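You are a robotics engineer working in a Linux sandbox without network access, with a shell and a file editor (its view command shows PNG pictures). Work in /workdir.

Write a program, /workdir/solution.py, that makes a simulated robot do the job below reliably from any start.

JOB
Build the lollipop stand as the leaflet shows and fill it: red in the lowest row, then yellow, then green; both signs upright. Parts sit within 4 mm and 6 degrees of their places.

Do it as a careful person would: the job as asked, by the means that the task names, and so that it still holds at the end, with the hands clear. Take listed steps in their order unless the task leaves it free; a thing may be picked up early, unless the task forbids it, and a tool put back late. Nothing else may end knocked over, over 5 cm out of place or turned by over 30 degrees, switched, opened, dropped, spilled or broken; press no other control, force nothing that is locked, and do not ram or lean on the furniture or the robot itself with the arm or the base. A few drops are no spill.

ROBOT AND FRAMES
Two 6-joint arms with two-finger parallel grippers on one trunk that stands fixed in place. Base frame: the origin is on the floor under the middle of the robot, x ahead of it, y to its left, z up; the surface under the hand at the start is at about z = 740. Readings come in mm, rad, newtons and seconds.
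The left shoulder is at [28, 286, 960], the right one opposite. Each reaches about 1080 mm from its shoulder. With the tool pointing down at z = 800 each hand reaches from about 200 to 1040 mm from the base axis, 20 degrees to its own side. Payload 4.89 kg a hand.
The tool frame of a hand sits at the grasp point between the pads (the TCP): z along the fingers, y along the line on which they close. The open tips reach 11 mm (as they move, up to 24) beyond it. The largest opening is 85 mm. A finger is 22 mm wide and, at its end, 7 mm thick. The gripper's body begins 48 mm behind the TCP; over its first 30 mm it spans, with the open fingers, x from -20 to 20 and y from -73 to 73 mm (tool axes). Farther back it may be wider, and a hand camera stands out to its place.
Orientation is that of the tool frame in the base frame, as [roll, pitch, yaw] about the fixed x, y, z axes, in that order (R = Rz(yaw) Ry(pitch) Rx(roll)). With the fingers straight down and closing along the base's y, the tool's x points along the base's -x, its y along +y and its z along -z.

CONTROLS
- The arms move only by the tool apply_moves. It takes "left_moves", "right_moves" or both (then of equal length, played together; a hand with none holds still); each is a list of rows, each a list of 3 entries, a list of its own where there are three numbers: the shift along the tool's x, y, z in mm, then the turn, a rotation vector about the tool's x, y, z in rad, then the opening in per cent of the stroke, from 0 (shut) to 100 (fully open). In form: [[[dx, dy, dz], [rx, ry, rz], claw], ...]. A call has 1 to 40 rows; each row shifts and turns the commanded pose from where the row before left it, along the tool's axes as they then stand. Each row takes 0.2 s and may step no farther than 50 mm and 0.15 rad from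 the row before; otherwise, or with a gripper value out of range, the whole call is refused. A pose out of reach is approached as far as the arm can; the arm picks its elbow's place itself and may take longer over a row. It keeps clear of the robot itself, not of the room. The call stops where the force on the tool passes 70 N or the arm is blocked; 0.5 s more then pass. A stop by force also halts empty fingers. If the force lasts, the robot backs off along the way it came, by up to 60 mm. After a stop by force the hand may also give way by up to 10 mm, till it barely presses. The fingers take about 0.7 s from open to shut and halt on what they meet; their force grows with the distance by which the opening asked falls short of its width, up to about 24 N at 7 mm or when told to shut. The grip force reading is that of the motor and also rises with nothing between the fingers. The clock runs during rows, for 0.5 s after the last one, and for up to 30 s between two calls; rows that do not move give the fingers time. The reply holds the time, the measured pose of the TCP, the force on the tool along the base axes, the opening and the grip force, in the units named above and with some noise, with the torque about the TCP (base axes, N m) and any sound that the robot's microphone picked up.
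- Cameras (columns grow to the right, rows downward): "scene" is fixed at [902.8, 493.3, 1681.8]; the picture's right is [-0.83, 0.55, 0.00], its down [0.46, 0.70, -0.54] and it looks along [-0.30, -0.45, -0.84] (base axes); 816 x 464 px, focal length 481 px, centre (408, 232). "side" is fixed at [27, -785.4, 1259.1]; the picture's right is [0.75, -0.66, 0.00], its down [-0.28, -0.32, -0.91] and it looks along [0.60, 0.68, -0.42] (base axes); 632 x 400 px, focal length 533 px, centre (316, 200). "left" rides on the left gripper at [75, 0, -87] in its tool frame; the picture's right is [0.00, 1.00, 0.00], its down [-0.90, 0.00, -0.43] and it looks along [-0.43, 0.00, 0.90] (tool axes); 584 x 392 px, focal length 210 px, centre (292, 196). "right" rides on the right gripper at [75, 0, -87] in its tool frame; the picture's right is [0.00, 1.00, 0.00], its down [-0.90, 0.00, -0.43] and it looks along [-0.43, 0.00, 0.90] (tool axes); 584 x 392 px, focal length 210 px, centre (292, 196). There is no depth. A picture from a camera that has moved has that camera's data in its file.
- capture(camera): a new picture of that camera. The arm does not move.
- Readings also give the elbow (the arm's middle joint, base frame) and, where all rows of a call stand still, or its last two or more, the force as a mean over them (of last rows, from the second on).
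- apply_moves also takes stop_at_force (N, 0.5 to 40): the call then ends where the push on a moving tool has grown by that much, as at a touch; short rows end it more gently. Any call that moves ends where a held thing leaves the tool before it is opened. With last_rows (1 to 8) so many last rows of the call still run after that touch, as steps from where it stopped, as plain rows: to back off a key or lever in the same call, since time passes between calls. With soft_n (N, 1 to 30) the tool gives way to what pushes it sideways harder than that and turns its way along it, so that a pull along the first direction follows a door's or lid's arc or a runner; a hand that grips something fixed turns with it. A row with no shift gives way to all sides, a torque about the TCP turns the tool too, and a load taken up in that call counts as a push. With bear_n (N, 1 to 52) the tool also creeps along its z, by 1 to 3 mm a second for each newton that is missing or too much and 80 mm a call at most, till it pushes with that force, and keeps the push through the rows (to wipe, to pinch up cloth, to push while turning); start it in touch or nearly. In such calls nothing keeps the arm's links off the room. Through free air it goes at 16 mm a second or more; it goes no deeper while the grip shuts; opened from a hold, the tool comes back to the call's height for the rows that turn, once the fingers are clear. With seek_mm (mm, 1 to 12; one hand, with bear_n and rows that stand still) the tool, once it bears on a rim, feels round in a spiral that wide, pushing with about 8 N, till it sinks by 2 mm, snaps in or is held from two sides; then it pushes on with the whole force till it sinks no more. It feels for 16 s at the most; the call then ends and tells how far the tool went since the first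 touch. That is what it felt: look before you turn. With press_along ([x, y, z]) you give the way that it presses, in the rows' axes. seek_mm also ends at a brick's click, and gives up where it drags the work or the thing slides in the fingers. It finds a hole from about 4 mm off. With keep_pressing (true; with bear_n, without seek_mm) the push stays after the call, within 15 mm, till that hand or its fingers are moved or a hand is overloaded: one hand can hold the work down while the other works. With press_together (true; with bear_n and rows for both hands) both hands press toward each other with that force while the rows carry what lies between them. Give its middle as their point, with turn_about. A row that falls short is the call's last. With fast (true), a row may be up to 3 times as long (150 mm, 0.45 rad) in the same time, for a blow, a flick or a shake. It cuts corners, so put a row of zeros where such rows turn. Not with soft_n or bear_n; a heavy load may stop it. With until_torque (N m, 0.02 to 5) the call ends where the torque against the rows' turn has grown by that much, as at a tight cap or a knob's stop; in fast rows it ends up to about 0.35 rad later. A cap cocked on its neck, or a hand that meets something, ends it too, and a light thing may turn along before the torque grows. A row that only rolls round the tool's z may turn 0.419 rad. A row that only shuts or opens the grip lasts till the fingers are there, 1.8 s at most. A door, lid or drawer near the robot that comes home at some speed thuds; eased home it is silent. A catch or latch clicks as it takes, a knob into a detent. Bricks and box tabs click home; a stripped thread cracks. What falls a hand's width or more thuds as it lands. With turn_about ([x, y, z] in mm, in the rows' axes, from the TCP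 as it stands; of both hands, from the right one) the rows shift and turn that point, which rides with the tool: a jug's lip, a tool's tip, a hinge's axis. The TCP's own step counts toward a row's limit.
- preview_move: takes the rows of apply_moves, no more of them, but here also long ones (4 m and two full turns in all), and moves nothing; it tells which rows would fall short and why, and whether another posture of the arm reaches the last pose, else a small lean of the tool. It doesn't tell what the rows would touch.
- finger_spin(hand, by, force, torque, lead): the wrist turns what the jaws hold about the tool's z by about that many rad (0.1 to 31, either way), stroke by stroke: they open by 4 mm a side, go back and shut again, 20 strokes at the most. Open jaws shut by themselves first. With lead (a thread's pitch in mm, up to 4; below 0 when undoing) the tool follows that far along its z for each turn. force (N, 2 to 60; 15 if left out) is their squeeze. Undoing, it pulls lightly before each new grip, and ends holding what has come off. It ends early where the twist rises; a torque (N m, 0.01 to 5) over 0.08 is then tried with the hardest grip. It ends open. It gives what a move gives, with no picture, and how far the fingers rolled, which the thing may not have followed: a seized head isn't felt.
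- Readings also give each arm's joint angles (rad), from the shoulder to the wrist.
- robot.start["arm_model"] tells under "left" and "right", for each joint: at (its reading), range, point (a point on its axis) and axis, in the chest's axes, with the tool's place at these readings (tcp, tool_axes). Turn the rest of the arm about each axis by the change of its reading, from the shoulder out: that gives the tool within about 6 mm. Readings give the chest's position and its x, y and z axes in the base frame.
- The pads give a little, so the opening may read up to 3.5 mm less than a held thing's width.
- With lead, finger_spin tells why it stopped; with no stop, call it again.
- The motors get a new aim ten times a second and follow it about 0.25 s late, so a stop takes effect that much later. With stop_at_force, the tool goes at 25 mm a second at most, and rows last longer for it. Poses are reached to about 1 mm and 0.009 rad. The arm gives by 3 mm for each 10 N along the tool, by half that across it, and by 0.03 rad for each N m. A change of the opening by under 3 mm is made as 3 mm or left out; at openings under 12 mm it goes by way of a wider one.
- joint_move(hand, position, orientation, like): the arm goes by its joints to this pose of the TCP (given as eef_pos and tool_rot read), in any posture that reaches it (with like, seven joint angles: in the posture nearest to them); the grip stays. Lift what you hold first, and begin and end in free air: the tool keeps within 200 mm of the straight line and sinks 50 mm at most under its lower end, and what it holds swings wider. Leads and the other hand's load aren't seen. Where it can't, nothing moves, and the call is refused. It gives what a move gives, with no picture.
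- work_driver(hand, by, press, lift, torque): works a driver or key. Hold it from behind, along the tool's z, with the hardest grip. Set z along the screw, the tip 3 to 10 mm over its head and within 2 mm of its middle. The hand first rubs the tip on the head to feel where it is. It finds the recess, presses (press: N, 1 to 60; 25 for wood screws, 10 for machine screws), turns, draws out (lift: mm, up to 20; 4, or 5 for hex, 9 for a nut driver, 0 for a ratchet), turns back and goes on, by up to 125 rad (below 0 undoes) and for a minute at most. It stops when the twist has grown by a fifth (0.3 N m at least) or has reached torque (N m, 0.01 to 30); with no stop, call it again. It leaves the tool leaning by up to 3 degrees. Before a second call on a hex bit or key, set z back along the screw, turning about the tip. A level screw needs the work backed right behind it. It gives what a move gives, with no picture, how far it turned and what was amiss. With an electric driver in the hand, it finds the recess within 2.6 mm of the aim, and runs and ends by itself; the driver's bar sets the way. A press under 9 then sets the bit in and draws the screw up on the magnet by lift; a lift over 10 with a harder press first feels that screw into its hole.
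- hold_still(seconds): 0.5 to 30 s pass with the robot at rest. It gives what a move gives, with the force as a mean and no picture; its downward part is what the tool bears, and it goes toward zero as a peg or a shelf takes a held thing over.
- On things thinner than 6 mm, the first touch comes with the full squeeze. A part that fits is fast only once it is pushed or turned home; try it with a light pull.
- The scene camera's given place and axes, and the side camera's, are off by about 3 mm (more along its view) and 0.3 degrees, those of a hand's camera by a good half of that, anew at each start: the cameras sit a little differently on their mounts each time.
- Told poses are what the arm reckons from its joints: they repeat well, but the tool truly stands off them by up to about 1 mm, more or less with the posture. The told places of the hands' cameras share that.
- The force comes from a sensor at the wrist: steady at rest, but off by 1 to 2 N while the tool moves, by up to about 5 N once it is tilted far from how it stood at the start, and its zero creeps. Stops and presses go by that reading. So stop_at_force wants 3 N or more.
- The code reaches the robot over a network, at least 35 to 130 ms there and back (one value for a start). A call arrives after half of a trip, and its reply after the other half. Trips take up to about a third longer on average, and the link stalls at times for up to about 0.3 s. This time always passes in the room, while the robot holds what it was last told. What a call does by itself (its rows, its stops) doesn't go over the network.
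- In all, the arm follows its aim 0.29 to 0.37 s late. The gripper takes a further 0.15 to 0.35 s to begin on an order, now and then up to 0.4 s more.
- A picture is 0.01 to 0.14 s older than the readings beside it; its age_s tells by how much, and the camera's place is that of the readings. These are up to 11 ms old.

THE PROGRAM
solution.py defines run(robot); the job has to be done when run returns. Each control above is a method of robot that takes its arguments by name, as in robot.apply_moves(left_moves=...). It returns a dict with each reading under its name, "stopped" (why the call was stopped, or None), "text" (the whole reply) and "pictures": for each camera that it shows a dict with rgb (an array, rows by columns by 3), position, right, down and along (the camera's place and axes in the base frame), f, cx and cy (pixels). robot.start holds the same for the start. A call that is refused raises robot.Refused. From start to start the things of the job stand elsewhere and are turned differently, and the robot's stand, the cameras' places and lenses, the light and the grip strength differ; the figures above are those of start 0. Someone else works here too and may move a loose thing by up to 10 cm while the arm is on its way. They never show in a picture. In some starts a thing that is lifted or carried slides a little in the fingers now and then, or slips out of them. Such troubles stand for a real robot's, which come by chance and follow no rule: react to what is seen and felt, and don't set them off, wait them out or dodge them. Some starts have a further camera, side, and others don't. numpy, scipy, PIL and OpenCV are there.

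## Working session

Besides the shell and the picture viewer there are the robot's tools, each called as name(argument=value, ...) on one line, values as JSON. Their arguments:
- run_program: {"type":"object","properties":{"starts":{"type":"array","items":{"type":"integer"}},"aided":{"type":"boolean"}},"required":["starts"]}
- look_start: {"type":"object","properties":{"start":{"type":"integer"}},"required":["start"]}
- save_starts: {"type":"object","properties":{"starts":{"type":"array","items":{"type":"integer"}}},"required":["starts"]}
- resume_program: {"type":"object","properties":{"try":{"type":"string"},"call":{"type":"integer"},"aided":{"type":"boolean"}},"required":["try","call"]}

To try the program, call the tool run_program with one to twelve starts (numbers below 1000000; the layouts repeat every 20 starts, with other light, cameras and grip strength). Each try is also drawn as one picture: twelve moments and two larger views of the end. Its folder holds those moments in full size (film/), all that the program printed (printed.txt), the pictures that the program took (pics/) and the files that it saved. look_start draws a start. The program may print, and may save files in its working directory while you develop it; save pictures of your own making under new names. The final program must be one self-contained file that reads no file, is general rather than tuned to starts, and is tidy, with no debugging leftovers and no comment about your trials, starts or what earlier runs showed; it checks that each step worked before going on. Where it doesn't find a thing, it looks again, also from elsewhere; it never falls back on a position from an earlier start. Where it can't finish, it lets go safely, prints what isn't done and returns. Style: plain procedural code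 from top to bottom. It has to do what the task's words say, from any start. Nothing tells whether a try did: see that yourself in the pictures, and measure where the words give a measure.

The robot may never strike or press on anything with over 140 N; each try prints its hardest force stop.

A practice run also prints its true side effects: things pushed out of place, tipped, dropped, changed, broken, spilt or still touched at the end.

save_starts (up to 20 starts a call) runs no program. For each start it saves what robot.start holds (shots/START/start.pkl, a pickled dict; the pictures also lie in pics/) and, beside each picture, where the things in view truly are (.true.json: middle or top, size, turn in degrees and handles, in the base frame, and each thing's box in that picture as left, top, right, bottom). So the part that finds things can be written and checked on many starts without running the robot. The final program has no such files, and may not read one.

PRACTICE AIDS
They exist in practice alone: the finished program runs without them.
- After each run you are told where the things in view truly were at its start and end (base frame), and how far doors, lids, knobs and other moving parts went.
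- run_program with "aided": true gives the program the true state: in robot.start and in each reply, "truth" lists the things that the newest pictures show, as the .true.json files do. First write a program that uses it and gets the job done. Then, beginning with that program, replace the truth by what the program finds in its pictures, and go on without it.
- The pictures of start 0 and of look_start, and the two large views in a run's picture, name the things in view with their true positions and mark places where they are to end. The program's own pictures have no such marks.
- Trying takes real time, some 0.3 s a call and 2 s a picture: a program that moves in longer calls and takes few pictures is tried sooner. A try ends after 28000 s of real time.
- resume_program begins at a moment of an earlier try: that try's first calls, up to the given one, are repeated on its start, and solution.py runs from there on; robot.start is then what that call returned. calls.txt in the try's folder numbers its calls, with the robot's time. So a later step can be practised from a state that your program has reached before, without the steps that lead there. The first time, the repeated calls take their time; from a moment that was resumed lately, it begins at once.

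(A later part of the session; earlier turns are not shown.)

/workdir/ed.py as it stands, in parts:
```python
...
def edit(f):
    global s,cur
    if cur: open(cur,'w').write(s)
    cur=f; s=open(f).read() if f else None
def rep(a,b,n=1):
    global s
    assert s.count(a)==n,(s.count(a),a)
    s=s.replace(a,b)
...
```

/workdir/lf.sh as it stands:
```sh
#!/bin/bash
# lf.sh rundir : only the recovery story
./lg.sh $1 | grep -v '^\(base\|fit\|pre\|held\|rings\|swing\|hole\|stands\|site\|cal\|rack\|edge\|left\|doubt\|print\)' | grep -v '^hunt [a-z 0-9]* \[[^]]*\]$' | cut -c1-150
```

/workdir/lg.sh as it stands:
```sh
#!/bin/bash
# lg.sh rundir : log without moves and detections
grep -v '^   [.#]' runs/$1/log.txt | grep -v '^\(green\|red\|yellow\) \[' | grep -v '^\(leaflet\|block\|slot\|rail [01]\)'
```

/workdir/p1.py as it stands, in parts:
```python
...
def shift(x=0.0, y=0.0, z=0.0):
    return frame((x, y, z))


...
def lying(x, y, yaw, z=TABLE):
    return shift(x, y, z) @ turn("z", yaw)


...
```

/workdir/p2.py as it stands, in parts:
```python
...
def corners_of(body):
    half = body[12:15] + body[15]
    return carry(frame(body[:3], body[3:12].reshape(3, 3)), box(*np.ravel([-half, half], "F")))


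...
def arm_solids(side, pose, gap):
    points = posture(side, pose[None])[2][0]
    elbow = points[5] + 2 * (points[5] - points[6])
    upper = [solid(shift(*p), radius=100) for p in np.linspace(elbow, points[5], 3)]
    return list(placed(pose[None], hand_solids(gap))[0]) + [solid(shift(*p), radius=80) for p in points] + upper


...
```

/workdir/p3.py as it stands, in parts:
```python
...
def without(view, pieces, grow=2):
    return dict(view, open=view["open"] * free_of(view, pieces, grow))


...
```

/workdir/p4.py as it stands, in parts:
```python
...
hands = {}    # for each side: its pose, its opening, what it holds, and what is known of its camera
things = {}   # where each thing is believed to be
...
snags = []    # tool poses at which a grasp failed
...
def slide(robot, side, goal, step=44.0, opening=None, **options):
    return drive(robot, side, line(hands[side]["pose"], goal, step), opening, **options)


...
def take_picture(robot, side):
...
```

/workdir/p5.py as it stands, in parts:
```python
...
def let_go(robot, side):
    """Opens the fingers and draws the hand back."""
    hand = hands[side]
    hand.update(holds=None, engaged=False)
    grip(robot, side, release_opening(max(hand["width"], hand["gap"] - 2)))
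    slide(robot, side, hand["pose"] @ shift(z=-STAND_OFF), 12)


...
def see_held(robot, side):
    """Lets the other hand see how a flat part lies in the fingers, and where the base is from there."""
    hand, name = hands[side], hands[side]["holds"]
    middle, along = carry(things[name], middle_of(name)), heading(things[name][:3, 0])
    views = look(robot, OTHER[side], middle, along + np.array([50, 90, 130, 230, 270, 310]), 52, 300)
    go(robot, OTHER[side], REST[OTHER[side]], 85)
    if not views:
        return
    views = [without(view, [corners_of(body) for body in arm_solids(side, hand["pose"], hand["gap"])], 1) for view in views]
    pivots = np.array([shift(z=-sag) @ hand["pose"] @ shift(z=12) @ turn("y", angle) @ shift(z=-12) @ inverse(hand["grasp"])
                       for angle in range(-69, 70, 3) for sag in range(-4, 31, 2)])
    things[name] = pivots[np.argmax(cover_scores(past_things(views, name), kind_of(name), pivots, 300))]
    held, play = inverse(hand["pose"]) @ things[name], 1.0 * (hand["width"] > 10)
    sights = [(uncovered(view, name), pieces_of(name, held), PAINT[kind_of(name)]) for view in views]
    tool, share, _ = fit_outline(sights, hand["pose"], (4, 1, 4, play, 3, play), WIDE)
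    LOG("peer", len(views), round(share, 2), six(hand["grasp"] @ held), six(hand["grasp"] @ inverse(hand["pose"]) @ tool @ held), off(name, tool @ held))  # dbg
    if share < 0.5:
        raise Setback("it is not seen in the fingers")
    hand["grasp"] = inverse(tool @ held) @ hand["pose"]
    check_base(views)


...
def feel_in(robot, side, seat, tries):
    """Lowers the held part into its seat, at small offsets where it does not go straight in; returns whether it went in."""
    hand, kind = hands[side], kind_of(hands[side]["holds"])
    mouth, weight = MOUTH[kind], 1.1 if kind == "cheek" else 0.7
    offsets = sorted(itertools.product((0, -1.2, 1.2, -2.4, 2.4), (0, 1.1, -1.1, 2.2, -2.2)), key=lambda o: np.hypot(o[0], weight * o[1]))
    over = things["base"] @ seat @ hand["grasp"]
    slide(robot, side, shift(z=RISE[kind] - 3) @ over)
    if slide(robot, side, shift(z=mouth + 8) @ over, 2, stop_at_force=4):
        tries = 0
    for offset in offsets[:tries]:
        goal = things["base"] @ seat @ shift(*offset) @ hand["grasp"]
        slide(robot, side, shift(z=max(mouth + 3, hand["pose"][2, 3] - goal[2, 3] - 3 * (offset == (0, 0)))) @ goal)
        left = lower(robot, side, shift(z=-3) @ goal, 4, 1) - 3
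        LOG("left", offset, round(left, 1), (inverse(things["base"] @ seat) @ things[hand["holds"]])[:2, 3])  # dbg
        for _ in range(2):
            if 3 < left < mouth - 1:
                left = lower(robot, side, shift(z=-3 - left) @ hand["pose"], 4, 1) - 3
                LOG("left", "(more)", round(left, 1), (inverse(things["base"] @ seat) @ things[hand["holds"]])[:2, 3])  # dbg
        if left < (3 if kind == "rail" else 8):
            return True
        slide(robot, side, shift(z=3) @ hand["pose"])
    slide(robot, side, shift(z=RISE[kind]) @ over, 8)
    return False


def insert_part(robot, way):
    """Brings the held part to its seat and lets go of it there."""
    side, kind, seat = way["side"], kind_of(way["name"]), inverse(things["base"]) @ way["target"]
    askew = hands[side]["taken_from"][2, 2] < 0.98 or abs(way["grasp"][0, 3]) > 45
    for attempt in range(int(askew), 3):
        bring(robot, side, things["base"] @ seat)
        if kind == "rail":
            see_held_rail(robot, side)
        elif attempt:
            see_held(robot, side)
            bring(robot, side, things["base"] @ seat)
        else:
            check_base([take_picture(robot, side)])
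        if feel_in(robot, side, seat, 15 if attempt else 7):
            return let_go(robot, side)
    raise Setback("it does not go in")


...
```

View /workdir/v/a.png

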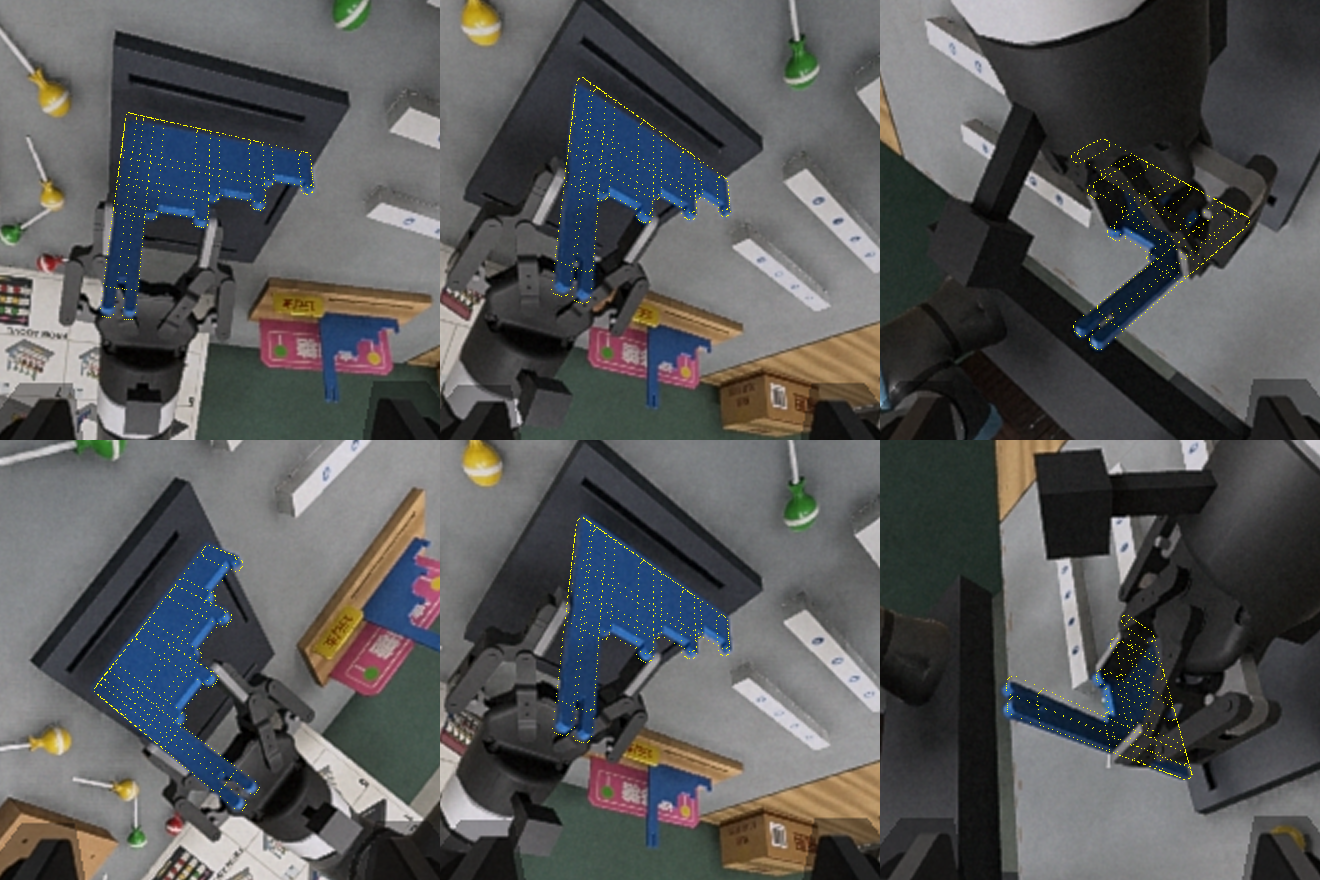

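```bash
cd /workdir; for s in 13 14 16 17 18; do echo "--- $s"; ./lf.sh 030_start$s | cut -c1-140 | grep -v '^way\|^=====' ; done
```

```text
--- 13
DROP at row 6 of 12
!!!!! a cheek it slipped out of the fingers
hunt cheek 1 2396 [ 663.8   21.6  764.3  -33.1 -112.1  108.4] [-0.03, -1.0, -0.04] truth[ 0.1  0.  -1.8]t90
DROP at row 10 of 12
!!!!! a cheek it slipped out of the fingers
hunt cheek 1 2352 [ 632.9 -115.9  766.4  -23.7 -112.2  119.7] [-0.04, -1.0, 0.06] truth[-0.2  0.9 -1.3]t85
peer 1 1.0 [-0.  0.  4. -0.  0.  0.] [ 1.6  4.8 -1.8  0.5 -0.3  0.2] truth[-0.5 -2.7  0.8]t0
sits [-0.1 -0.4 -0.1 -0.1 -0.2 -0.1]
sits [ 8.  -0.4  6.7 -0.  -5.3 -0.1]
!!!!! a cheek it does not sit right
hunt cheek 2 785 [713.3  54.6 756.6   2.1   1.8 155.3] [0.02, 0.03, 1.0] truth[-3.5 -0.7 -4.4]t5
sits [-0.5 -0.4  0.7  0.  -0.2  0.1]
sits [-0.4 -0.7  0.4  0.   0.1  0.2]
sits [ 0.7  1.2  0.5 -0.   0.1  0. ]
DROP at row 1 of 9
!!!!! a rail it slipped out of the fingers
DROP at row 2 of 8
!!!!! a rail it slipped out of the fingers
hunt rail 3 92 [591.8 152.9 739.6   0.2  -0.3  72. ] [0.01, 0.0, 1.0] truth[-1.   0.4 -0.1]t90
rolls 8 [-0.0, -1.0, 0.0]
sits [-0.5  0.1  0.5  0.   0.2  0.1]
sits [-0.3  0.9  0.2 -0.   0.3  0.2]
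--- 14
!!!!! clearing the site it slipped out of the fingers
DROP at row 2 of 13
!!!!! a cheek it slipped out of the fingers
hunt cheek 1 1222 [706.9 225.8 746.  -50.7 -64.7  89.5] [-0.01, -0.95, 0.3] truth[-0.9 -0.2 -1.6]t70
DROP at row 4 of 17
!!!!! a cheek it slipped out of the fingers
hunt cheek 1 2660 [677.  139.8 768.  -47.8 -96.   91.6] [0.04, -1.0, -0.03] truth[-0.1  0.9 -1.8]t90
peer 6 0.87 [ 0. -0.  2. -0. -0.  0.] [ 2.4  1.1  0.2 -0.9 -0.8  1.1] truth[-0.5  0.6  0.2]t1
sits [ 0.6  0.5  0.9  0.  -0.3 -0.2]
sits [ 0.3 -0.5  1.1  0.  -0.2  0.1]
sits [-0.3  0.4  0.7  0.   0.1  0. ]
DROP at row 2 of 6
!!!!! a rail it slipped out of the fingers
DROP at row 8 of 9
!!!!! a rail it slipped out of the fingers
sits [ 0.2 -1.7  0.2 -0.  -0.   0. ]
sits [ 0.1  0.5  1.  -0.   0.   0.1]
sits [ 0.6  0.4  1.1 -0.  -0.  -0.2]
--- 16
DROP at row 3 of 12
!!!!! a cheek it slipped out of the fingers
hunt cheek 1 871 [732.9 100.4 814.6  91.5 -47.2  94.3] [1.0, 0.02, 0.04] truth[-5.9  0.1 -1.3]t90
peer 3 0.95 [ 2.9  0.   1.1 -0.  -3.   0. ] [-2.9  0.3  0.9 -0.   0.4 -0. ] truth[ 2.3 -0.3 -1.5]t0
sits [ 0.8 -0.1  0.7  0.1 -0.2 -0.1]
DROP at row 24 of 40
!!!!! a cheek it slipped out of the fingers
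hunt cheek 2 836 [722.2 141.5 743.1  -0.5  -0.8 -59.2] [0.02, -0.0, 1.0] truth[-0.7 -0.3 -3.1]t0
sits [-0.6  0.3  0.3  0.  -0.1  0.2]
sits [-0.3  0.   0.5  0.   0.3 -0.2]
!!!!! a rail it is not where it should be
DROP at row 3 of 6
!!!!! a rail it slipped out of the fingers
hunt rail 3 90 [452.1  49.1 737.5   0.2  -0.2  88.6] [0.0, -0.0, 1.0] truth[0.9 1.1 2. ]t90
rolls 8 [-0.0, -1.0, 0.01]
DROP at row 21 of 33
!!!!! a rail it slipped out of the fingers
hunt rail 3 82 [510.8 147.2 738.9   0.1  -0.5  16.3] [0.01, 0.0, 1.0] truth[2.  2.4 0.6]t90
rolls 7 [0.0, 1.0, 0.0]
hunt rail 3 90 [426.3 179.3 741.    0.    0.   87. ] [0.0, 0.0, 1.0] truth[ 3.6  1.5 -1.5]t90
rolls 1 [-0.01, 1.0, -0.0]
hunt rail 3 90 [436.  184.2 738.7   0.6  -0.6  90. ] [0.01, 0.0, 1.0] truth[4.  2.  0.7]t180
rolls 0 [0.01, 0.0, -1.0]
hunt rail 3 91 [436.1 187.5 740.    0.3  -0.3  91.1] [0.01, -0.0, 1.0] truth[ 1.6  0.1 -0.5]t90
rolls 5 [0.0, -1.0, -0.0]
sits [-0.2 -0.5  0.5  0.   0.   0.1]
sits [-0.4  0.1  0.6 -0.   0.1  0.1]
sits [-0.3 -0.1  0.5  0.  -0.  -0. ]
--- 17
DROP at row 7 of 11
!!!!! a cheek it slipped out of the fingers
hunt cheek 1 2767 [582.5  99.3 763.7 -47.6 -97.6  96.9] [-0.02, -1.0, -0.02] truth[0.3 1.4 0.3]t90
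DROP at row 2 of 13
!!!!! a cheek it slipped out of the fingers
hunt cheek 1 2475 [582.3  79.5 762.8 -51.8 -91.9  91.9] [-0.01, -1.0, -0.0] truth[0.9 1.5 0.8]t90
peer 4 0.98 [-0.   4.1  0.5  3.  -0.   0. ] [ 0.9  1.1  1.2 -0.2 -1.1 -0.3] truth[ 0.6 -0.  -1.4]t2
sits [ 0.2  0.7  1.7  0.1 -0.4 -0.3]
peer 3 0.83 [ 0.  0. -4. -0.  0.  0.] [ 0.5  1.4  1.3 -0.   0.1 -0. ] truth[ 0.8 -1.1 -1.8]t0
sits [ 0.3 -0.4  0.7  0.  -0.   0.3]
sits [ 0.3  0.3  0.7  0.  -0.   0.1]
sits [-0.5 -0.   1.  -0.   0.  -0.2]
DROP at row 10 of 21
!!!!! a rail it slipped out of the fingers
hunt rail 3 91 [494.8  41.1 739.2  -0.1   0.1  91.3] [-0.0, 0.0, 1.0] truth[-0.1 -2.2  0.3]t180
rolls 0 [-0.0, 0.0, -1.0]
DROP at row 21 of 33
!!!!! a rail it slipped out of the fingers
!!!!! a rail the fingers did not close on it
sits [-0.2 -0.2  0.9  0.   0.1 -0.1]
sits [ 0.1 -0.1  0.6  0.   0.1  0.1]
--- 18
!!!!! clearing the site it slipped out of the fingers
DROP at row 2 of 16
!!!!! a cheek it slipped out of the fingers
hunt cheek 1 2384 [673.9 293.  769.5 -60.4 -81.7  81.4] [0.0, -1.0, -0.0] truth[ 0.   1.4 -0.7]t90
peer 6 0.84 [-0.   4.1  2.4  3.  -0.  -0. ] [-0.3  2.3  0.2  0.1  0.3  0.1] truth[ 1.  -0.1 -1. ]t0
sits [ 0.6  0.5  0.2  0.2 -0.2 -0.3]
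DROP at row 9 of 16
!!!!! a cheek it slipped out of the fingers
hunt cheek 2 2187 [643.  104.3 754.4 -40.1 -98.1 116.5] [-0.12, -0.98, 0.13] truth[ 0.5  0.6 -0.8]t81
peer 5 0.94 [ 0.   4.   0.4  3.  -0.   0. ] [-1.3  2.1  0.3 -0.3  0.8 -1. ] truth[ 0.8 -0.3 -2.3]t1
sits [ 0.2  0.2  0.5  0.1 -0.1 -0.1]
sits [-0.2  0.1  0.7  0.   0.   0. ]
sits [ 0.3  0.5  0.6 -0.   0.   0.1]
!!!!! a rail the fingers met something on their way
sits [-0.6 -0.4  1.6  0.  -0.   0. ]
DROP at row 11 of 14
!!!!! a rail it slipped out of the fingers
hunt rail 2 92 [627.9 275.6 738.5   0.    0.   93.8] [0.0, 0.0, 1.0] truth[-0.6  0.9  1. ]t90
rolls 4 [-0.0, 1.0, 0.0]
sits [ 0.3  0.2  0.8 -0.  -0.  -0.2]
```

```bash
cd /workdir; cat ed.py; python - <<'EOF'
exec(open('ed.py').read())
edit('p5.py')
rep('''    """Lets the other hand see how a flat part lies in the fingers, and where the base is from there."""''',
'''    """Sees with both hands' cameras how a flat part lies in the fingers, and where the base is."""''')
rep('''    if not views:
        return
    views = [without(view, [corners_of(body) for body in arm_solids(side, hand["pose"], hand["gap"])], 1) for view in views]
''','''    views = [without(view, [corners_of(body) for body in arm_solids(side, hand["pose"], hand["gap"])], 1) for view in views]
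    views.append(take_picture(robot, side))
''')
rep('''    offsets = sorted(itertools.product((0, -1.2, 1.2, -2.4, 2.4), (0, 1.1, -1.1, 2.2, -2.2)), key=lambda o: np.hypot(o[0], weight * o[1]))
''','''    offsets = itertools.product((0, -1.2, 1.2, -2.4, 2.4), (0, 1.1, -1.1, 2.2, -2.2), (0, 1, -1) if hand["width"] > 30 else (0,))
    offsets = sorted(offsets, key=lambda offset: np.linalg.norm(np.multiply(offset, (1, weight, 1.3))))
''')
rep('''        goal = things["base"] @ seat @ shift(*offset) @ hand["grasp"]
        slide(robot, side, shift(z=max(mouth + 3, hand["pose"][2, 3] - goal[2, 3] - 3 * (offset == (0, 0)))) @ goal)
''','''        goal = things["base"] @ seat @ lying(*offset, 0) @ hand["grasp"]
        slide(robot, side, shift(z=max(mouth + 3, hand["pose"][2, 3] - goal[2, 3] - 3 * (not any(offset)))) @ goal)
''')
rep('''        if feel_in(robot, side, seat, 15 if attempt else 7):
            return let_go(robot, side)
''','''        if feel_in(robot, side, seat, (7, 15, 25)[attempt]):
            return let_go(robot, side)
    snags.append(hands[side]["taken_from"] @ way["grasp"])
''')
edit(None)
EOF
cat > exc.py <<'EOF'

DROPS={'cheek':3}
_fit_in=fit_in
def fit_in(robot,kind,seat):
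    if kind=='rail': raise SystemExit
    _fit_in(robot,kind,seat)
def clear_site(robot): pass
_run2=run
def run(robot):
    try: _run2(robot)
    except SystemExit: pass
EOF
sed -i "s/DROPS={'cheek':3}/DROPS={'cheek':3,'plate':1}/" exc.py
./build.sh p1.py p2.py p3.py dbg.py p4.py p5.py exp.py exc.py
```

```text
cur=None; s=None
def edit(f):
    global s,cur
    if cur: open(cur,'w').write(s)
    cur=f; s=open(f).read() if f else None
def rep(a,b,n=1):
    global s
    assert s.count(a)==n,(s.count(a),a)
    s=s.replace(a,b)
def cut(a,b,new):
    global s
    i=s.index(a); j=s.index(b,i) if b else len(s); s=s[:i]+new+s[j:]
```

run_program(starts=[19,0,1,2], aided=true)

```text
start 19: the program ran to its end; ended at 587 s after 270 calls; force stops 0; side effects: none; picture: runs/031_start19/film.png
truly, at the start (base frame, mm): stand base middle [589.0, 110.0, 749.0], turned -179.0 degrees; stepped cheek middle [812.0, 430.0, 826.0], turned -86.0 degrees; stepped cheek middle [766.0, 427.0, 826.0], turned -86.0 degrees; price plate middle [775.0, 302.0, 767.0], turned -86.0 degrees; pink sign middle [859.0, 394.0, 793.0], turned -86.0 degrees; white rail middle [371.0, 322.0, 752.0], turned 90.0 degrees; strawberry lollipop middle [470.0, -341.0, 748.0], turned -61.0 degrees; strawberry lollipop middle [780.0, -30.0, 748.0], turned 19.0 degrees; strawberry lollipop middle [535.0, -342.0, 748.0], turned 99.0 degrees; strawberry lollipop middle [362.0, -180.0, 748.0], turned -39.0 degrees; white rail middle [469.0, 361.0, 752.0], turned -94.0 degrees; lemon lollipop middle [785.0, -334.0, 748.0], turned -75.0 degrees; lemon lollipop middle [626.0, -48.0, 748.0], turned 107.0 degrees; lemon lollipop middle [449.0, -92.0, 748.0], turned -152.0 degrees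; lemon lollipop middle [507.0, -49.0, 748.0], turned 129.0 degrees; white rail middle [576.0, 407.0, 752.0], turned -96.0 degrees
truly, at the end (base frame, mm): stand base middle [589.0, 110.0, 749.0], turned -179.0 degrees; stepped cheek middle [689.0, 103.0, 826.0], turned -89.0 degrees; stepped cheek middle [490.0, 100.0, 826.0], turned -89.0 degrees; price plate middle [588.0, 192.0, 767.0], turned 1.0 degrees; pink sign middle [859.0, 394.0, 793.0], turned -86.0 degrees; white rail middle [371.0, 322.0, 752.0], turned 90.0 degrees; strawberry lollipop middle [470.0, -341.0, 748.0], turned -61.0 degrees; strawberry lollipop middle [780.0, -30.0, 748.0], turned 19.0 degrees; strawberry lollipop middle [535.0, -342.0, 748.0], turned 99.0 degrees; strawberry lollipop middle [362.0, -180.0, 748.0], turned -39.0 degrees; white rail middle [469.0, 361.0, 752.0], turned -94.0 degrees; lemon lollipop middle [785.0, -334.0, 748.0], turned -75.0 degrees; lemon lollipop middle [626.0, -48.0, 748.0], turned 107.0 degrees; lemon lollipop middle [449.0, -92.0, 748.0], turned -152.0 degrees; lemon lollipop middle [507.0, -49.0, 748.0], turned 129.0 degrees; white rail middle [576.0, 407.0, 752.0], turned -96.0 degrees
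a cheek: it slipped out of the fingers
the price plate: it slipped out of the fingers

start 0: the program ran to its end; ended at 961 s after 418 calls; force stops 0; side effects: none; picture: runs/031_start0/film.png
truly, at the start (base frame, mm): stand base middle [503.0, -7.0, 749.0], turned -92.0 degrees; stepped cheek middle [766.0, 316.0, 826.0], turned -107.0 degrees; stepped cheek middle [722.0, 329.0, 826.0], turned -107.0 degrees; price plate middle [686.0, 209.0, 767.0], turned -107.0 degrees; pink sign middle [797.0, 265.0, 793.0], turned -107.0 degrees; white rail middle [546.0, 263.0, 752.0], turned -92.0 degrees; strawberry lollipop middle [819.0, -335.0, 748.0], turned -89.0 degrees; strawberry lollipop middle [664.0, 8.0, 748.0], turned 20.0 degrees; strawberry lollipop middle [753.0, -193.0, 748.0], turned 80.0 degrees; strawberry lollipop middle [659.0, -101.0, 748.0], turned 90.0 degrees; white rail middle [618.0, 306.0, 752.0], turned -90.0 degrees; lemon lollipop middle [781.0, -445.0, 748.0], turned 177.0 degrees; lemon lollipop middle [736.0, 56.0, 748.0], turned 77.0 degrees; lemon lollipop middle [805.0, -265.0, 748.0], turned 162.0 degrees; lemon lollipop middle [636.0, -449.0, 748.0], turned -30.0 degrees; white rail middle [421.0, 286.0, 752.0], turned 125.0 degrees
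truly, at the end (base frame, mm): stand base middle [502.0, -7.0, 749.0], turned -92.0 degrees; stepped cheek middle [514.0, 93.0, 826.0], turned -1.0 degrees; stepped cheek middle [508.0, -108.0, 826.0], turned -2.0 degrees; price plate middle [422.0, -5.0, 767.0], turned -92.0 degrees; pink sign middle [795.0, 265.0, 793.0], turned -107.0 degrees; white rail middle [546.0, 263.0, 752.0], turned -92.0 degrees; strawberry lollipop middle [819.0, -335.0, 748.0], turned -89.0 degrees; strawberry lollipop middle [664.0, 8.0, 748.0], turned 20.0 degrees; strawberry lollipop middle [753.0, -193.0, 748.0], turned 80.0 degrees; strawberry lollipop middle [659.0, -101.0, 748.0], turned 90.0 degrees; white rail middle [618.0, 306.0, 752.0], turned -90.0 degrees; lemon lollipop middle [781.0, -445.0, 748.0], turned 177.0 degrees; lemon lollipop middle [736.0, 56.0, 748.0], turned 77.0 degrees; lemon lollipop middle [805.0, -265.0, 748.0], turned 162.0 degrees; lemon lollipop middle [636.0, -449.0, 748.0], turned -30.0 degrees; white rail middle [421.0, 286.0, 752.0], turned 125.0 degrees
a cheek: it slipped out of the fingers
a cheek: it slipped out of the fingers
a cheek: it slipped out of the fingers
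the price plate: it slipped out of the fingers

start 1: the program ran to its end; ended at 808 s after 355 calls; force stops 0; side effects: none; picture: runs/031_start1/film.png
truly, at the start (base frame, mm): stand base middle [600.0, 35.0, 749.0], turned -90.0 degrees; stepped cheek middle [820.0, 385.0, 826.0], turned -89.0 degrees; stepped cheek middle [774.0, 385.0, 826.0], turned -89.0 degrees; price plate middle [776.0, 260.0, 767.0], turned -89.0 degrees; pink sign middle [865.0, 346.0, 793.0], turned -89.0 degrees; white rail middle [448.0, 305.0, 752.0], turned -78.0 degrees; strawberry lollipop middle [608.0, -450.0, 748.0], turned 117.0 degrees; strawberry lollipop middle [441.0, 80.0, 748.0], turned 144.0 degrees; strawberry lollipop middle [359.0, -102.0, 748.0], turned 80.0 degrees; strawberry lollipop middle [744.0, -307.0, 748.0], turned 120.0 degrees; white rail middle [558.0, 311.0, 752.0], turned -81.0 degrees; lemon lollipop middle [465.0, -165.0, 748.0], turned -176.0 degrees; lemon lollipop middle [372.0, -238.0, 748.0], turned 106.0 degrees; lemon lollipop middle [720.0, -188.0, 748.0], turned 175.0 degrees; lemon lollipop middle [645.0, -129.0, 748.0], turned 89.0 degrees; white rail middle [663.0, 310.0, 752.0], turned -67.0 degrees
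truly, at the end (base frame, mm): stand base middle [600.0, 35.0, 749.0], turned -90.0 degrees; stepped cheek middle [609.0, 135.0, 826.0], turned 0.0 degrees; stepped cheek middle [609.0, -65.0, 826.0], turned 0.0 degrees; price plate middle [519.0, 35.0, 767.0], turned -90.0 degrees; pink sign middle [874.0, 347.0, 793.0], turned -88.0 degrees; white rail middle [448.0, 305.0, 752.0], turned -78.0 degrees; strawberry lollipop middle [608.0, -450.0, 748.0], turned 117.0 degrees; strawberry lollipop middle [441.0, 80.0, 748.0], turned 144.0 degrees; strawberry lollipop middle [359.0, -102.0, 748.0], turned 80.0 degrees; strawberry lollipop middle [744.0, -307.0, 748.0], turned 120.0 degrees; white rail middle [558.0, 311.0, 752.0], turned -81.0 degrees; lemon lollipop middle [465.0, -165.0, 748.0], turned -176.0 degrees; lemon lollipop middle [372.0, -238.0, 748.0], turned 106.0 degrees; lemon lollipop middle [720.0, -188.0, 748.0], turned 175.0 degrees; lemon lollipop middle [645.0, -129.0, 748.0], turned 89.0 degrees; white rail middle [662.0, 310.0, 752.0], turned -67.0 degrees
a cheek: it slipped out of the fingers
a cheek: it slipped out of the fingers
the price plate: it slipped out of the fingers

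start 2: the program ran to its end; ended at 427 s after 201 calls; force stops 0; side effects: none; picture: runs/031_start2/film.png
truly, at the start (base frame, mm): stand base middle [707.0, 101.0, 749.0], turned -87.0 degrees; stepped cheek middle [871.0, 426.0, 826.0], turned -91.0 degrees; stepped cheek middle [825.0, 427.0, 826.0], turned -91.0 degrees; price plate middle [824.0, 302.0, 767.0], turned -91.0 degrees; pink sign middle [915.0, 385.0, 793.0], turned -91.0 degrees; white rail middle [639.0, 395.0, 752.0], turned 86.0 degrees; strawberry lollipop middle [869.0, -273.0, 748.0], turned -37.0 degrees; strawberry lollipop middle [755.0, -69.0, 748.0], turned -74.0 degrees; strawberry lollipop middle [603.0, -378.0, 748.0], turned -144.0 degrees; strawberry lollipop middle [869.0, -198.0, 748.0], turned 128.0 degrees; white rail middle [753.0, 367.0, 752.0], turned 97.0 degrees; lemon lollipop middle [484.0, 52.0, 748.0], turned -15.0 degrees; lemon lollipop middle [862.0, 47.0, 748.0], turned 72.0 degrees; lemon lollipop middle [715.0, -404.0, 748.0], turned 112.0 degrees; lemon lollipop middle [730.0, -298.0, 764.0], turned -75.0 degrees; white rail middle [459.0, 419.0, 752.0], turned 59.0 degrees
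truly, at the end (base frame, mm): stand base middle [707.0, 101.0, 749.0], turned -87.0 degrees; stepped cheek middle [711.0, 201.0, 826.0], turned 3.0 degrees; stepped cheek middle [721.0, 1.0, 826.0], turned 3.0 degrees; price plate middle [626.0, 97.0, 767.0], turned -87.0 degrees; pink sign middle [914.0, 385.0, 793.0], turned -91.0 degrees; white rail middle [639.0, 395.0, 752.0], turned 86.0 degrees; strawberry lollipop middle [869.0, -273.0, 748.0], turned -37.0 degrees; strawberry lollipop middle [755.0, -69.0, 748.0], turned -74.0 degrees; strawberry lollipop middle [603.0, -378.0, 748.0], turned -144.0 degrees; strawberry lollipop middle [869.0, -198.0, 748.0], turned 128.0 degrees; white rail middle [753.0, 367.0, 752.0], turned 97.0 degrees; lemon lollipop middle [484.0, 52.0, 748.0], turned -15.0 degrees; lemon lollipop middle [862.0, 47.0, 748.0], turned 72.0 degrees; lemon lollipop middle [715.0, -404.0, 748.0], turned 112.0 degrees; lemon lollipop middle [730.0, -298.0, 764.0], turned -75.0 degrees; white rail middle [459.0, 419.0, 752.0], turned 59.0 degrees
looking over the table: the base is not where it was seen
the price plate: it slipped out of the fingers
```

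```bash
cd /workdir; for s in 19 0 1 2; do echo "--- $s"; ./lg.sh 031_start$s | grep '^\(peer\|left\|!!!\|sits\|way\|cal\)' | cut -c1-140 ; done
```

```text
--- 19
cal left 1.0 [ 1.1 -0.6  0.7 -0.1  0.   0. ] [589.9 110.3 740.    0.    0.   91. ]
cal right 1.0 [-0.5 -0.4 -0.2 -0.1 -0.   0. ] [589.  110.6 740.    0.    0.   91. ]
way left cheek 1 2.4 [-17.4   0.   83.5 178.5   0.  -23.5] 20 [766.4 427.1 747.1]
!!!!! a cheek it slipped out of the fingers
way left cheek 1 0.3 [-17.4   0.   83.5 178.5   0.  -23.5] 20 [765.4 427.1 747.5]
left (0, 0, 0) 9.7 [-0.4 -0.1]
left (more) 1.1 [-0.2  0. ]
sits [ 0.6  0.3  1.4  0.2 -0.2 -0.4]
way left cheek 2 -2.2 [-21.   0.  84. 180.   0.   0.] 20 [812.  430.3 746.8]
left (0, 0, 0) 11.1 [ 0.5 -0.1]
left (-1.2, 0, 0) 0.6 [-1.1  0.3]
sits [ 0.7 -0.2  1.4  0.1 -0.3 -0.1]
way left plate 5.7 [  0.   0.  44. 180.   0.   0.] 20 [775.9 302.9 747.5]
!!!!! the price plate it slipped out of the fingers
way left plate 5.7 [  0.   0.  44. 180.   0.   0.] 20 [714.  254.  740.5]
left (0, 0, 0) 11.8 [-0.3 -0. ]
left (0, 1.1, 0) 12.5 [-0.1  0.9]
left (0, -1.1, 0) 0.7 [-0.7 -1.1]
sits [  -0.2    0.5    0.9   -0.2   -0.  -179.6]
--- 0
cal right 1.0 [ 1.2  0.1 -0.7  0.   0.   0. ] [501.3  -7.6 740.    0.    0.   -1.7]
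cal left 1.0 [2.3 0.1 0.2 0.2 0.  0. ] [501.5  -6.7 740.    0.    0.   -1.8]
way left cheek 1 2.4 [ -17.4   -0.    79.5   -0.  -165.    -0. ] 20 [720.3 329.1 746.5]
!!!!! a cheek it slipped out of the fingers
sits [ 0.3  0.6  1.3  0.1 -0.5 -0.2]
way left cheek 2 1.6 [-17.4   0.   71.5 178.5   0.  -23.5] 20 [764.6 316.  747.1]
!!!!! a cheek it slipped out of the fingers
way right cheek 2 -3.5 [-41.  -20.6  86.  -54.3  54.3  77.6] 74 [512.7  95.7 763.3]
!!!!! a cheek it slipped out of the fingers
way right cheek 2 -0.9 [-41.  -20.6  86.  -54.3 -54.3 -77.6] 74 [ 410.7 -494.5  745.5]
way left cheek 2 -2.2 [ -41.   -20.3   87.3 -100.8 -100.8  -41.8] 74 [ 418.8 -495.6  745.2]
peer 5 0.88 [-0.   4.3  0.5  3.  -0.   0. ] [ 1.5  3.1  0.8  0.6 -0.7 -0.3] truth[ 0.   0.4 -0.6]t1
left (0, 0, 0) 10.6 [0.4 0. ]
left (more) 10.2 [-0.2 -0. ]
left (more) 9.5 [-0.2 -0.6]
left (-1.2, 0, 0) 12.3 [-0.1  0.1]
left (1.2, 0, 0) 11.5 [ 0.9 -1. ]
left (0, 1.1, 0) 12.8 [0.4 1.4]
left (0, -1.1, 0) 11.2 [-0.3 -0.9]
left (0, 0, 1) 12.5 [ 0.7 -0.4]
left (0, 0, -1) 12.7 [-0.5  0.3]
left (-1.2, 1.1, 0) 12.7 [-1.4  1.4]
left (-1.2, -1.1, 0) 0.9 [-0.7 -0.6]
sits [ 0.1 -0.3  1.1 -0.1 -0.3  0.6]
way left plate 5.7 [  0.   0.  44. 180.   0.   0.] 20 [684.3 209.7 747.1]
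!!!!! the price plate it slipped out of the fingers
way left plate -5.7 [   0.   -16.3   34.2 -100.8  100.8   41.8] 85 [708.1 199.5 761.3]
peer 4 0.96 [ 0.   4.2 -0.7  9.   0.  -0. ] [ 0.4  0.3  0.1 -1.6 -0.4 -0. ] truth[-0.1  0.3 -1. ]t1
left (0, 0, 0) 10.5 [ 0.2 -0.5]
left (more) 10.5 [ 0.3 -0.5]
left (more) 10.5 [ 0.2 -0.5]
left (0, 1.1, 0) 13.1 [0.2 0.6]
left (0, -1.1, 0) 1.7 [ 0.4 -0.5]
sits [-0.9 -0.   0.9  0.   0.4 -0. ]
--- 1
cal right 1.0 [-1.2 -0.  -1.6 -0.2 -0.3 -0. ] [600.3  34.7 740.    0.    0.   -0.3]
cal left 1.0 [-0.8 -0.7 -1.   0.1 -0.  -0. ] [601.4  36.2 740.    0.    0.    0.3]
way left cheek 1 3.0 [-15.1   0.   66.7 175.7   0.  -39. ] 20 [775.2 386.1 747.4]
left (0, 0, 0) 3.9 [-0.8  0.2]
left (more) 3.9 [-0.7  0.2]
left (more) 3.9 [-0.7  0.2]
sits [-0.   1.   1.3  0.3 -0.4  0. ]
way left cheek 2 1.3 [ -17.4   -0.    71.5   -0.  -165.    -0. ] 20 [821.5 386.6 747.1]
!!!!! a cheek it slipped out of the fingers
way left cheek 2 -2.7 [ -41.    14.8   87.3  100.8 -100.8   41.8] 74 [761.3 288.3 788.4]
!!!!! a cheek it slipped out of the fingers
way left cheek 2 -3.1 [-62.   20.6 128.7  92.1 -92.1  51.1] 32 [772.4 254.5 790. ]
peer 2 0.92 [-0. -0.  2.  0. -0.  0.] [ 2.5  2.1  2.1  1.3 -1.2 -0.8] truth[ 0.3 -0.4 -0.9]t0
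left (0, 0, 0) 1.3 [-0.7 -0.1]
sits [ 0.1 -0.5  1.2  0.1 -0.2  0.4]
way left plate 5.7 [  0.   0.  44. 180.   0.   0.] 20 [782.2 260.2 745.7]
!!!!! the price plate it slipped out of the fingers
sits [ 0.2  0.4  1.   0.  -0.2  0.1]
--- 2
cal right 0.0 [0. 0. 0. 0. 0. 0.] [706.  98. 740.   0.   0.   3.]
cal left 1.0 [-0.5  0.2 -0.5 -0.2  0.1  0. ] [705.9  99.8 740.    0.    0.    2.9]
cal right 1.0 [ 0.3 -1.  -2.   0.2 -0.1 -0. ] [706.6  99.5 740.    0.    0.    2.6]
way left cheek 1 3.0 [ -15.1   -0.    66.7   -0.  -155.    -0. ] 20 [824.5 425.9 746. ]
left (0, 0, 0) 10.0 [-0.5 -0.6]
left (more) 9.2 [-0.5 -0.4]
left (more) 5.5 [-0.6 -0.5]
sits [ 0.4  0.3  0.2  0.1 -0.2 -0.1]
way left cheek 2 2.0 [-17.4   0.   71.5 178.5   0.  -23.5] 20 [870.5 425.2 746.2]
left (0, 0, 0) 0.5 [-1.  -0.2]
sits [-0.4  0.1  0.4  0.1 -0.3  0. ]
way left plate 5.7 [  0.   0.  44. 180.   0.   0.] 20 [822.4 300.8 746.8]
!!!!! the price plate it slipped out of the fingers
sits [   0.1   -0.2    0.5   -0.1    0.  -179.8]
```

```bash
cd /workdir; grep -n -B22 -A3 '^cal right 0.0' runs/031_start2/log.txt | cut -c1-170; grep -c . runs/031_start2/log.txt; grep -n '^cal right 1.0' -B12 runs/031_start2/log.txt | cut -c1-150;  grep -n '^leaflet\|^rack' runs/031_start2/log.txt | head
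```

```text
1-   .1 r t3 n10  at[ 399.3 -599.3 1099.8] err[ 0.7  0.7  0.2 -0.  -0.2 -0.1] F[-0.1, -0.2, -0.4] gap85.2  
2-   .2 l t4 n3  at[ 559.6  260.  1060.6] err[ 0.5  0.  -0.5  0.2 -0.3  0. ] F[0.4, -0.2, -0.2] gap85.2  
3-   #3 picture 0 survey<learn_table
4-   .4 l t6 n5  at[ 740.8  259.6 1058.4] err[-0.8 -0.4  1.6 -0.3  0.4 -0. ] F[0.3, 0.3, -0.1] gap85.2  
5-   .5 l t7 n1  at[ 739.8  260.4 1059.8] err[ 0.2  0.4  0.2 -0.  -0.   0. ] F[0.5, 0.5, -0.7] gap85.2  
6-   #6 picture 1 survey<learn_table
7-   .7 l t10 n11  at[ 400.2  600.9 1098.6] err[-0.2  0.9  1.4  0.2 -0.1 -0. ] F[0.4, 0.1, -0.3] gap85.2  
8-   .8 l t11 n1  at[ 399.7  599.9 1099.6] err[ 0.3 -0.1  0.4  0.   0.1 -0. ] F[0.1, 0.4, -0.5] gap85.2  
9-   .9 r t13 n6  at[ 560.7 -399.9 1060.3] err[-0.6  0.1 -0.5  0.1  0.1 -0.1] F[-2.0, 0.5, -0.7] gap85.2  
10-   #10 picture 2 survey<learn_table
11-   .11 r t15 n5  at[ 739.7 -401.5 1060.4] err[ 0.3 -1.5 -0.4  0.   0.2  0.5] F[-0.6, 0.2, -0.6] gap85.2  
12-   .12 r t16 n1  at[ 739.9 -399.8 1060.2] err[ 0.1  0.2 -0.2 -0.3 -0.3  0. ] F[-0.5, -0.3, -0.3] gap85.2  
13-   #13 picture 3 survey<learn_table
14-   .14 r t18 n7  at[ 738.3  -99.5 1058.6] err[ 1.7  0.5  1.4  0.2 -0.2 -0.3] F[-0.7, -0.6, -0.6] gap85.2  
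15-   .15 r t19 n1  at[ 740.8 -101.1 1060. ] err[-0.8 -1.1  0.  -0.   0.5  0.1] F[-1.0, -0.6, -0.2] gap85.2  
16-   #16 picture 4 survey<learn_table
17-   .17 r t21 n5  at[ 559.3  -99.8 1059.1] err[ 0.4  0.2  1.1  0.2 -0.5  0.2] F[-1.5, 0.3, -0.3] gap85.2  
18-   .18 r t22 n1  at[ 560.7  -99.8 1060.1] err[-0.7  0.2 -0.3 -0.1  0.  -0.4] F[-1.8, 0.2, -0.4] gap85.2  
19-   #19 picture 5 survey<learn_table
20-leaflet 0.95 [ 308. -308.  740.    0.    0.    0.]
21-base 0.82 [706.  98. 740.   0.   0.   3.]
22-rack 0.64 [872. 384. 740.   0.   0.   0.]
23:cal right 0.0 [0. 0. 0. 0. 0. 0.] [706.  98. 740.   0.   0.   3.]
24-   .20 r t27 n5 {'stop_at_force': 8} at[ 560.3  -99.9 1109.8] err[ 0.3 -0.1  0.4  0.   0.   0. ] F[-1.7, 0.7, -0.5] gap85.2  
25-   .21 r t29 n6  at[ 528.7 -355.2 1061. ] err[ 1.5 -0.2 -0.6 -0.1  0.2  0.2] F[-1.9, 0.7, 0.1] gap85.2  
26-   .22 r t30 n1  at[ 530.5 -355.1 1059.9] err[-0.5 -0.1 -0.   0.2  0.2  0.2] F[-2.0, 0.4, -0.2] gap85.2  
279
56-cal left 1.0 [-0.5  0.2 -0.5 -0.2  0.1  0. ] [705.9  99.8 740.    0.    0.    2.9]
57-   .49 l t69 n14  at[ 399.   599.7 1097.6] err[ 1.  -0.3  2.4  0.3 -0.6  0.1] F[0.2, 0.2, 0.0] gap85.2  
58-   .50 l t70 n1  at[ 399.5  600.1 1100. ] err[ 0.5  0.1  0.  -0.2  0.3  0.1] F[1.0, 0.5, -0.2] gap85.2  
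59-   .51 r t75 n17  at[710.2  58.8 942.3] err[-1.1  1.5 -2.3 -0.2  0.1 -0.1] F[0.6, -0.1, 0.0] gap85.2  
60-   .52 r t77 n1  at[708.3  60.8 939.4] err[ 1.  -0.2  0.6 -0.2  0.  -0.1] F[0.4, -0.5, -0.1] gap85.2  
61-   #53 picture 16 calibrate<learn_table
62-   .54 r t80 n11  at[746.1  94.8 939.6] err[-0.5 -0.6  0.4  0.   0.2  0.3] F[-0.5, -0.4, 0.0] gap85.2  
63-   #55 picture 17 calibrate<learn_table
64-   .56 r t84 n13  at[710.3 139.5 940.1] err[ 0.  -0.1 -0.1  0.   0.2  0. ] F[0.2, -0.7, -0.5] gap85.2  
65-   #57 picture 18 calibrate<learn_table
66-   .58 r t86 n11  at[667.4 110.8 939.9] err[-0.1  0.1  0.1  0.3  0.1  0.1] F[-0.2, -0.1, -0.6] gap85.2  
67-   #59 picture 19 calibrate<learn_table
68:cal right 1.0 [ 0.3 -1.  -2.   0.2 -0.1 -0. ] [706.6  99.5 740.    0.    0.    2.6]
20:leaflet 0.95 [ 308. -308.  740.    0.    0.    0.]
22:rack 0.64 [872. 384. 740.   0.   0.   0.]
45:leaflet 0.99 [932.  20. 740.   0.   0.   0.]
47:rack 0.7 [872. 380. 740.   0.   0.  -3.]
237:rack 0.55 [872. 376. 740.   0.   0.   6.]
```

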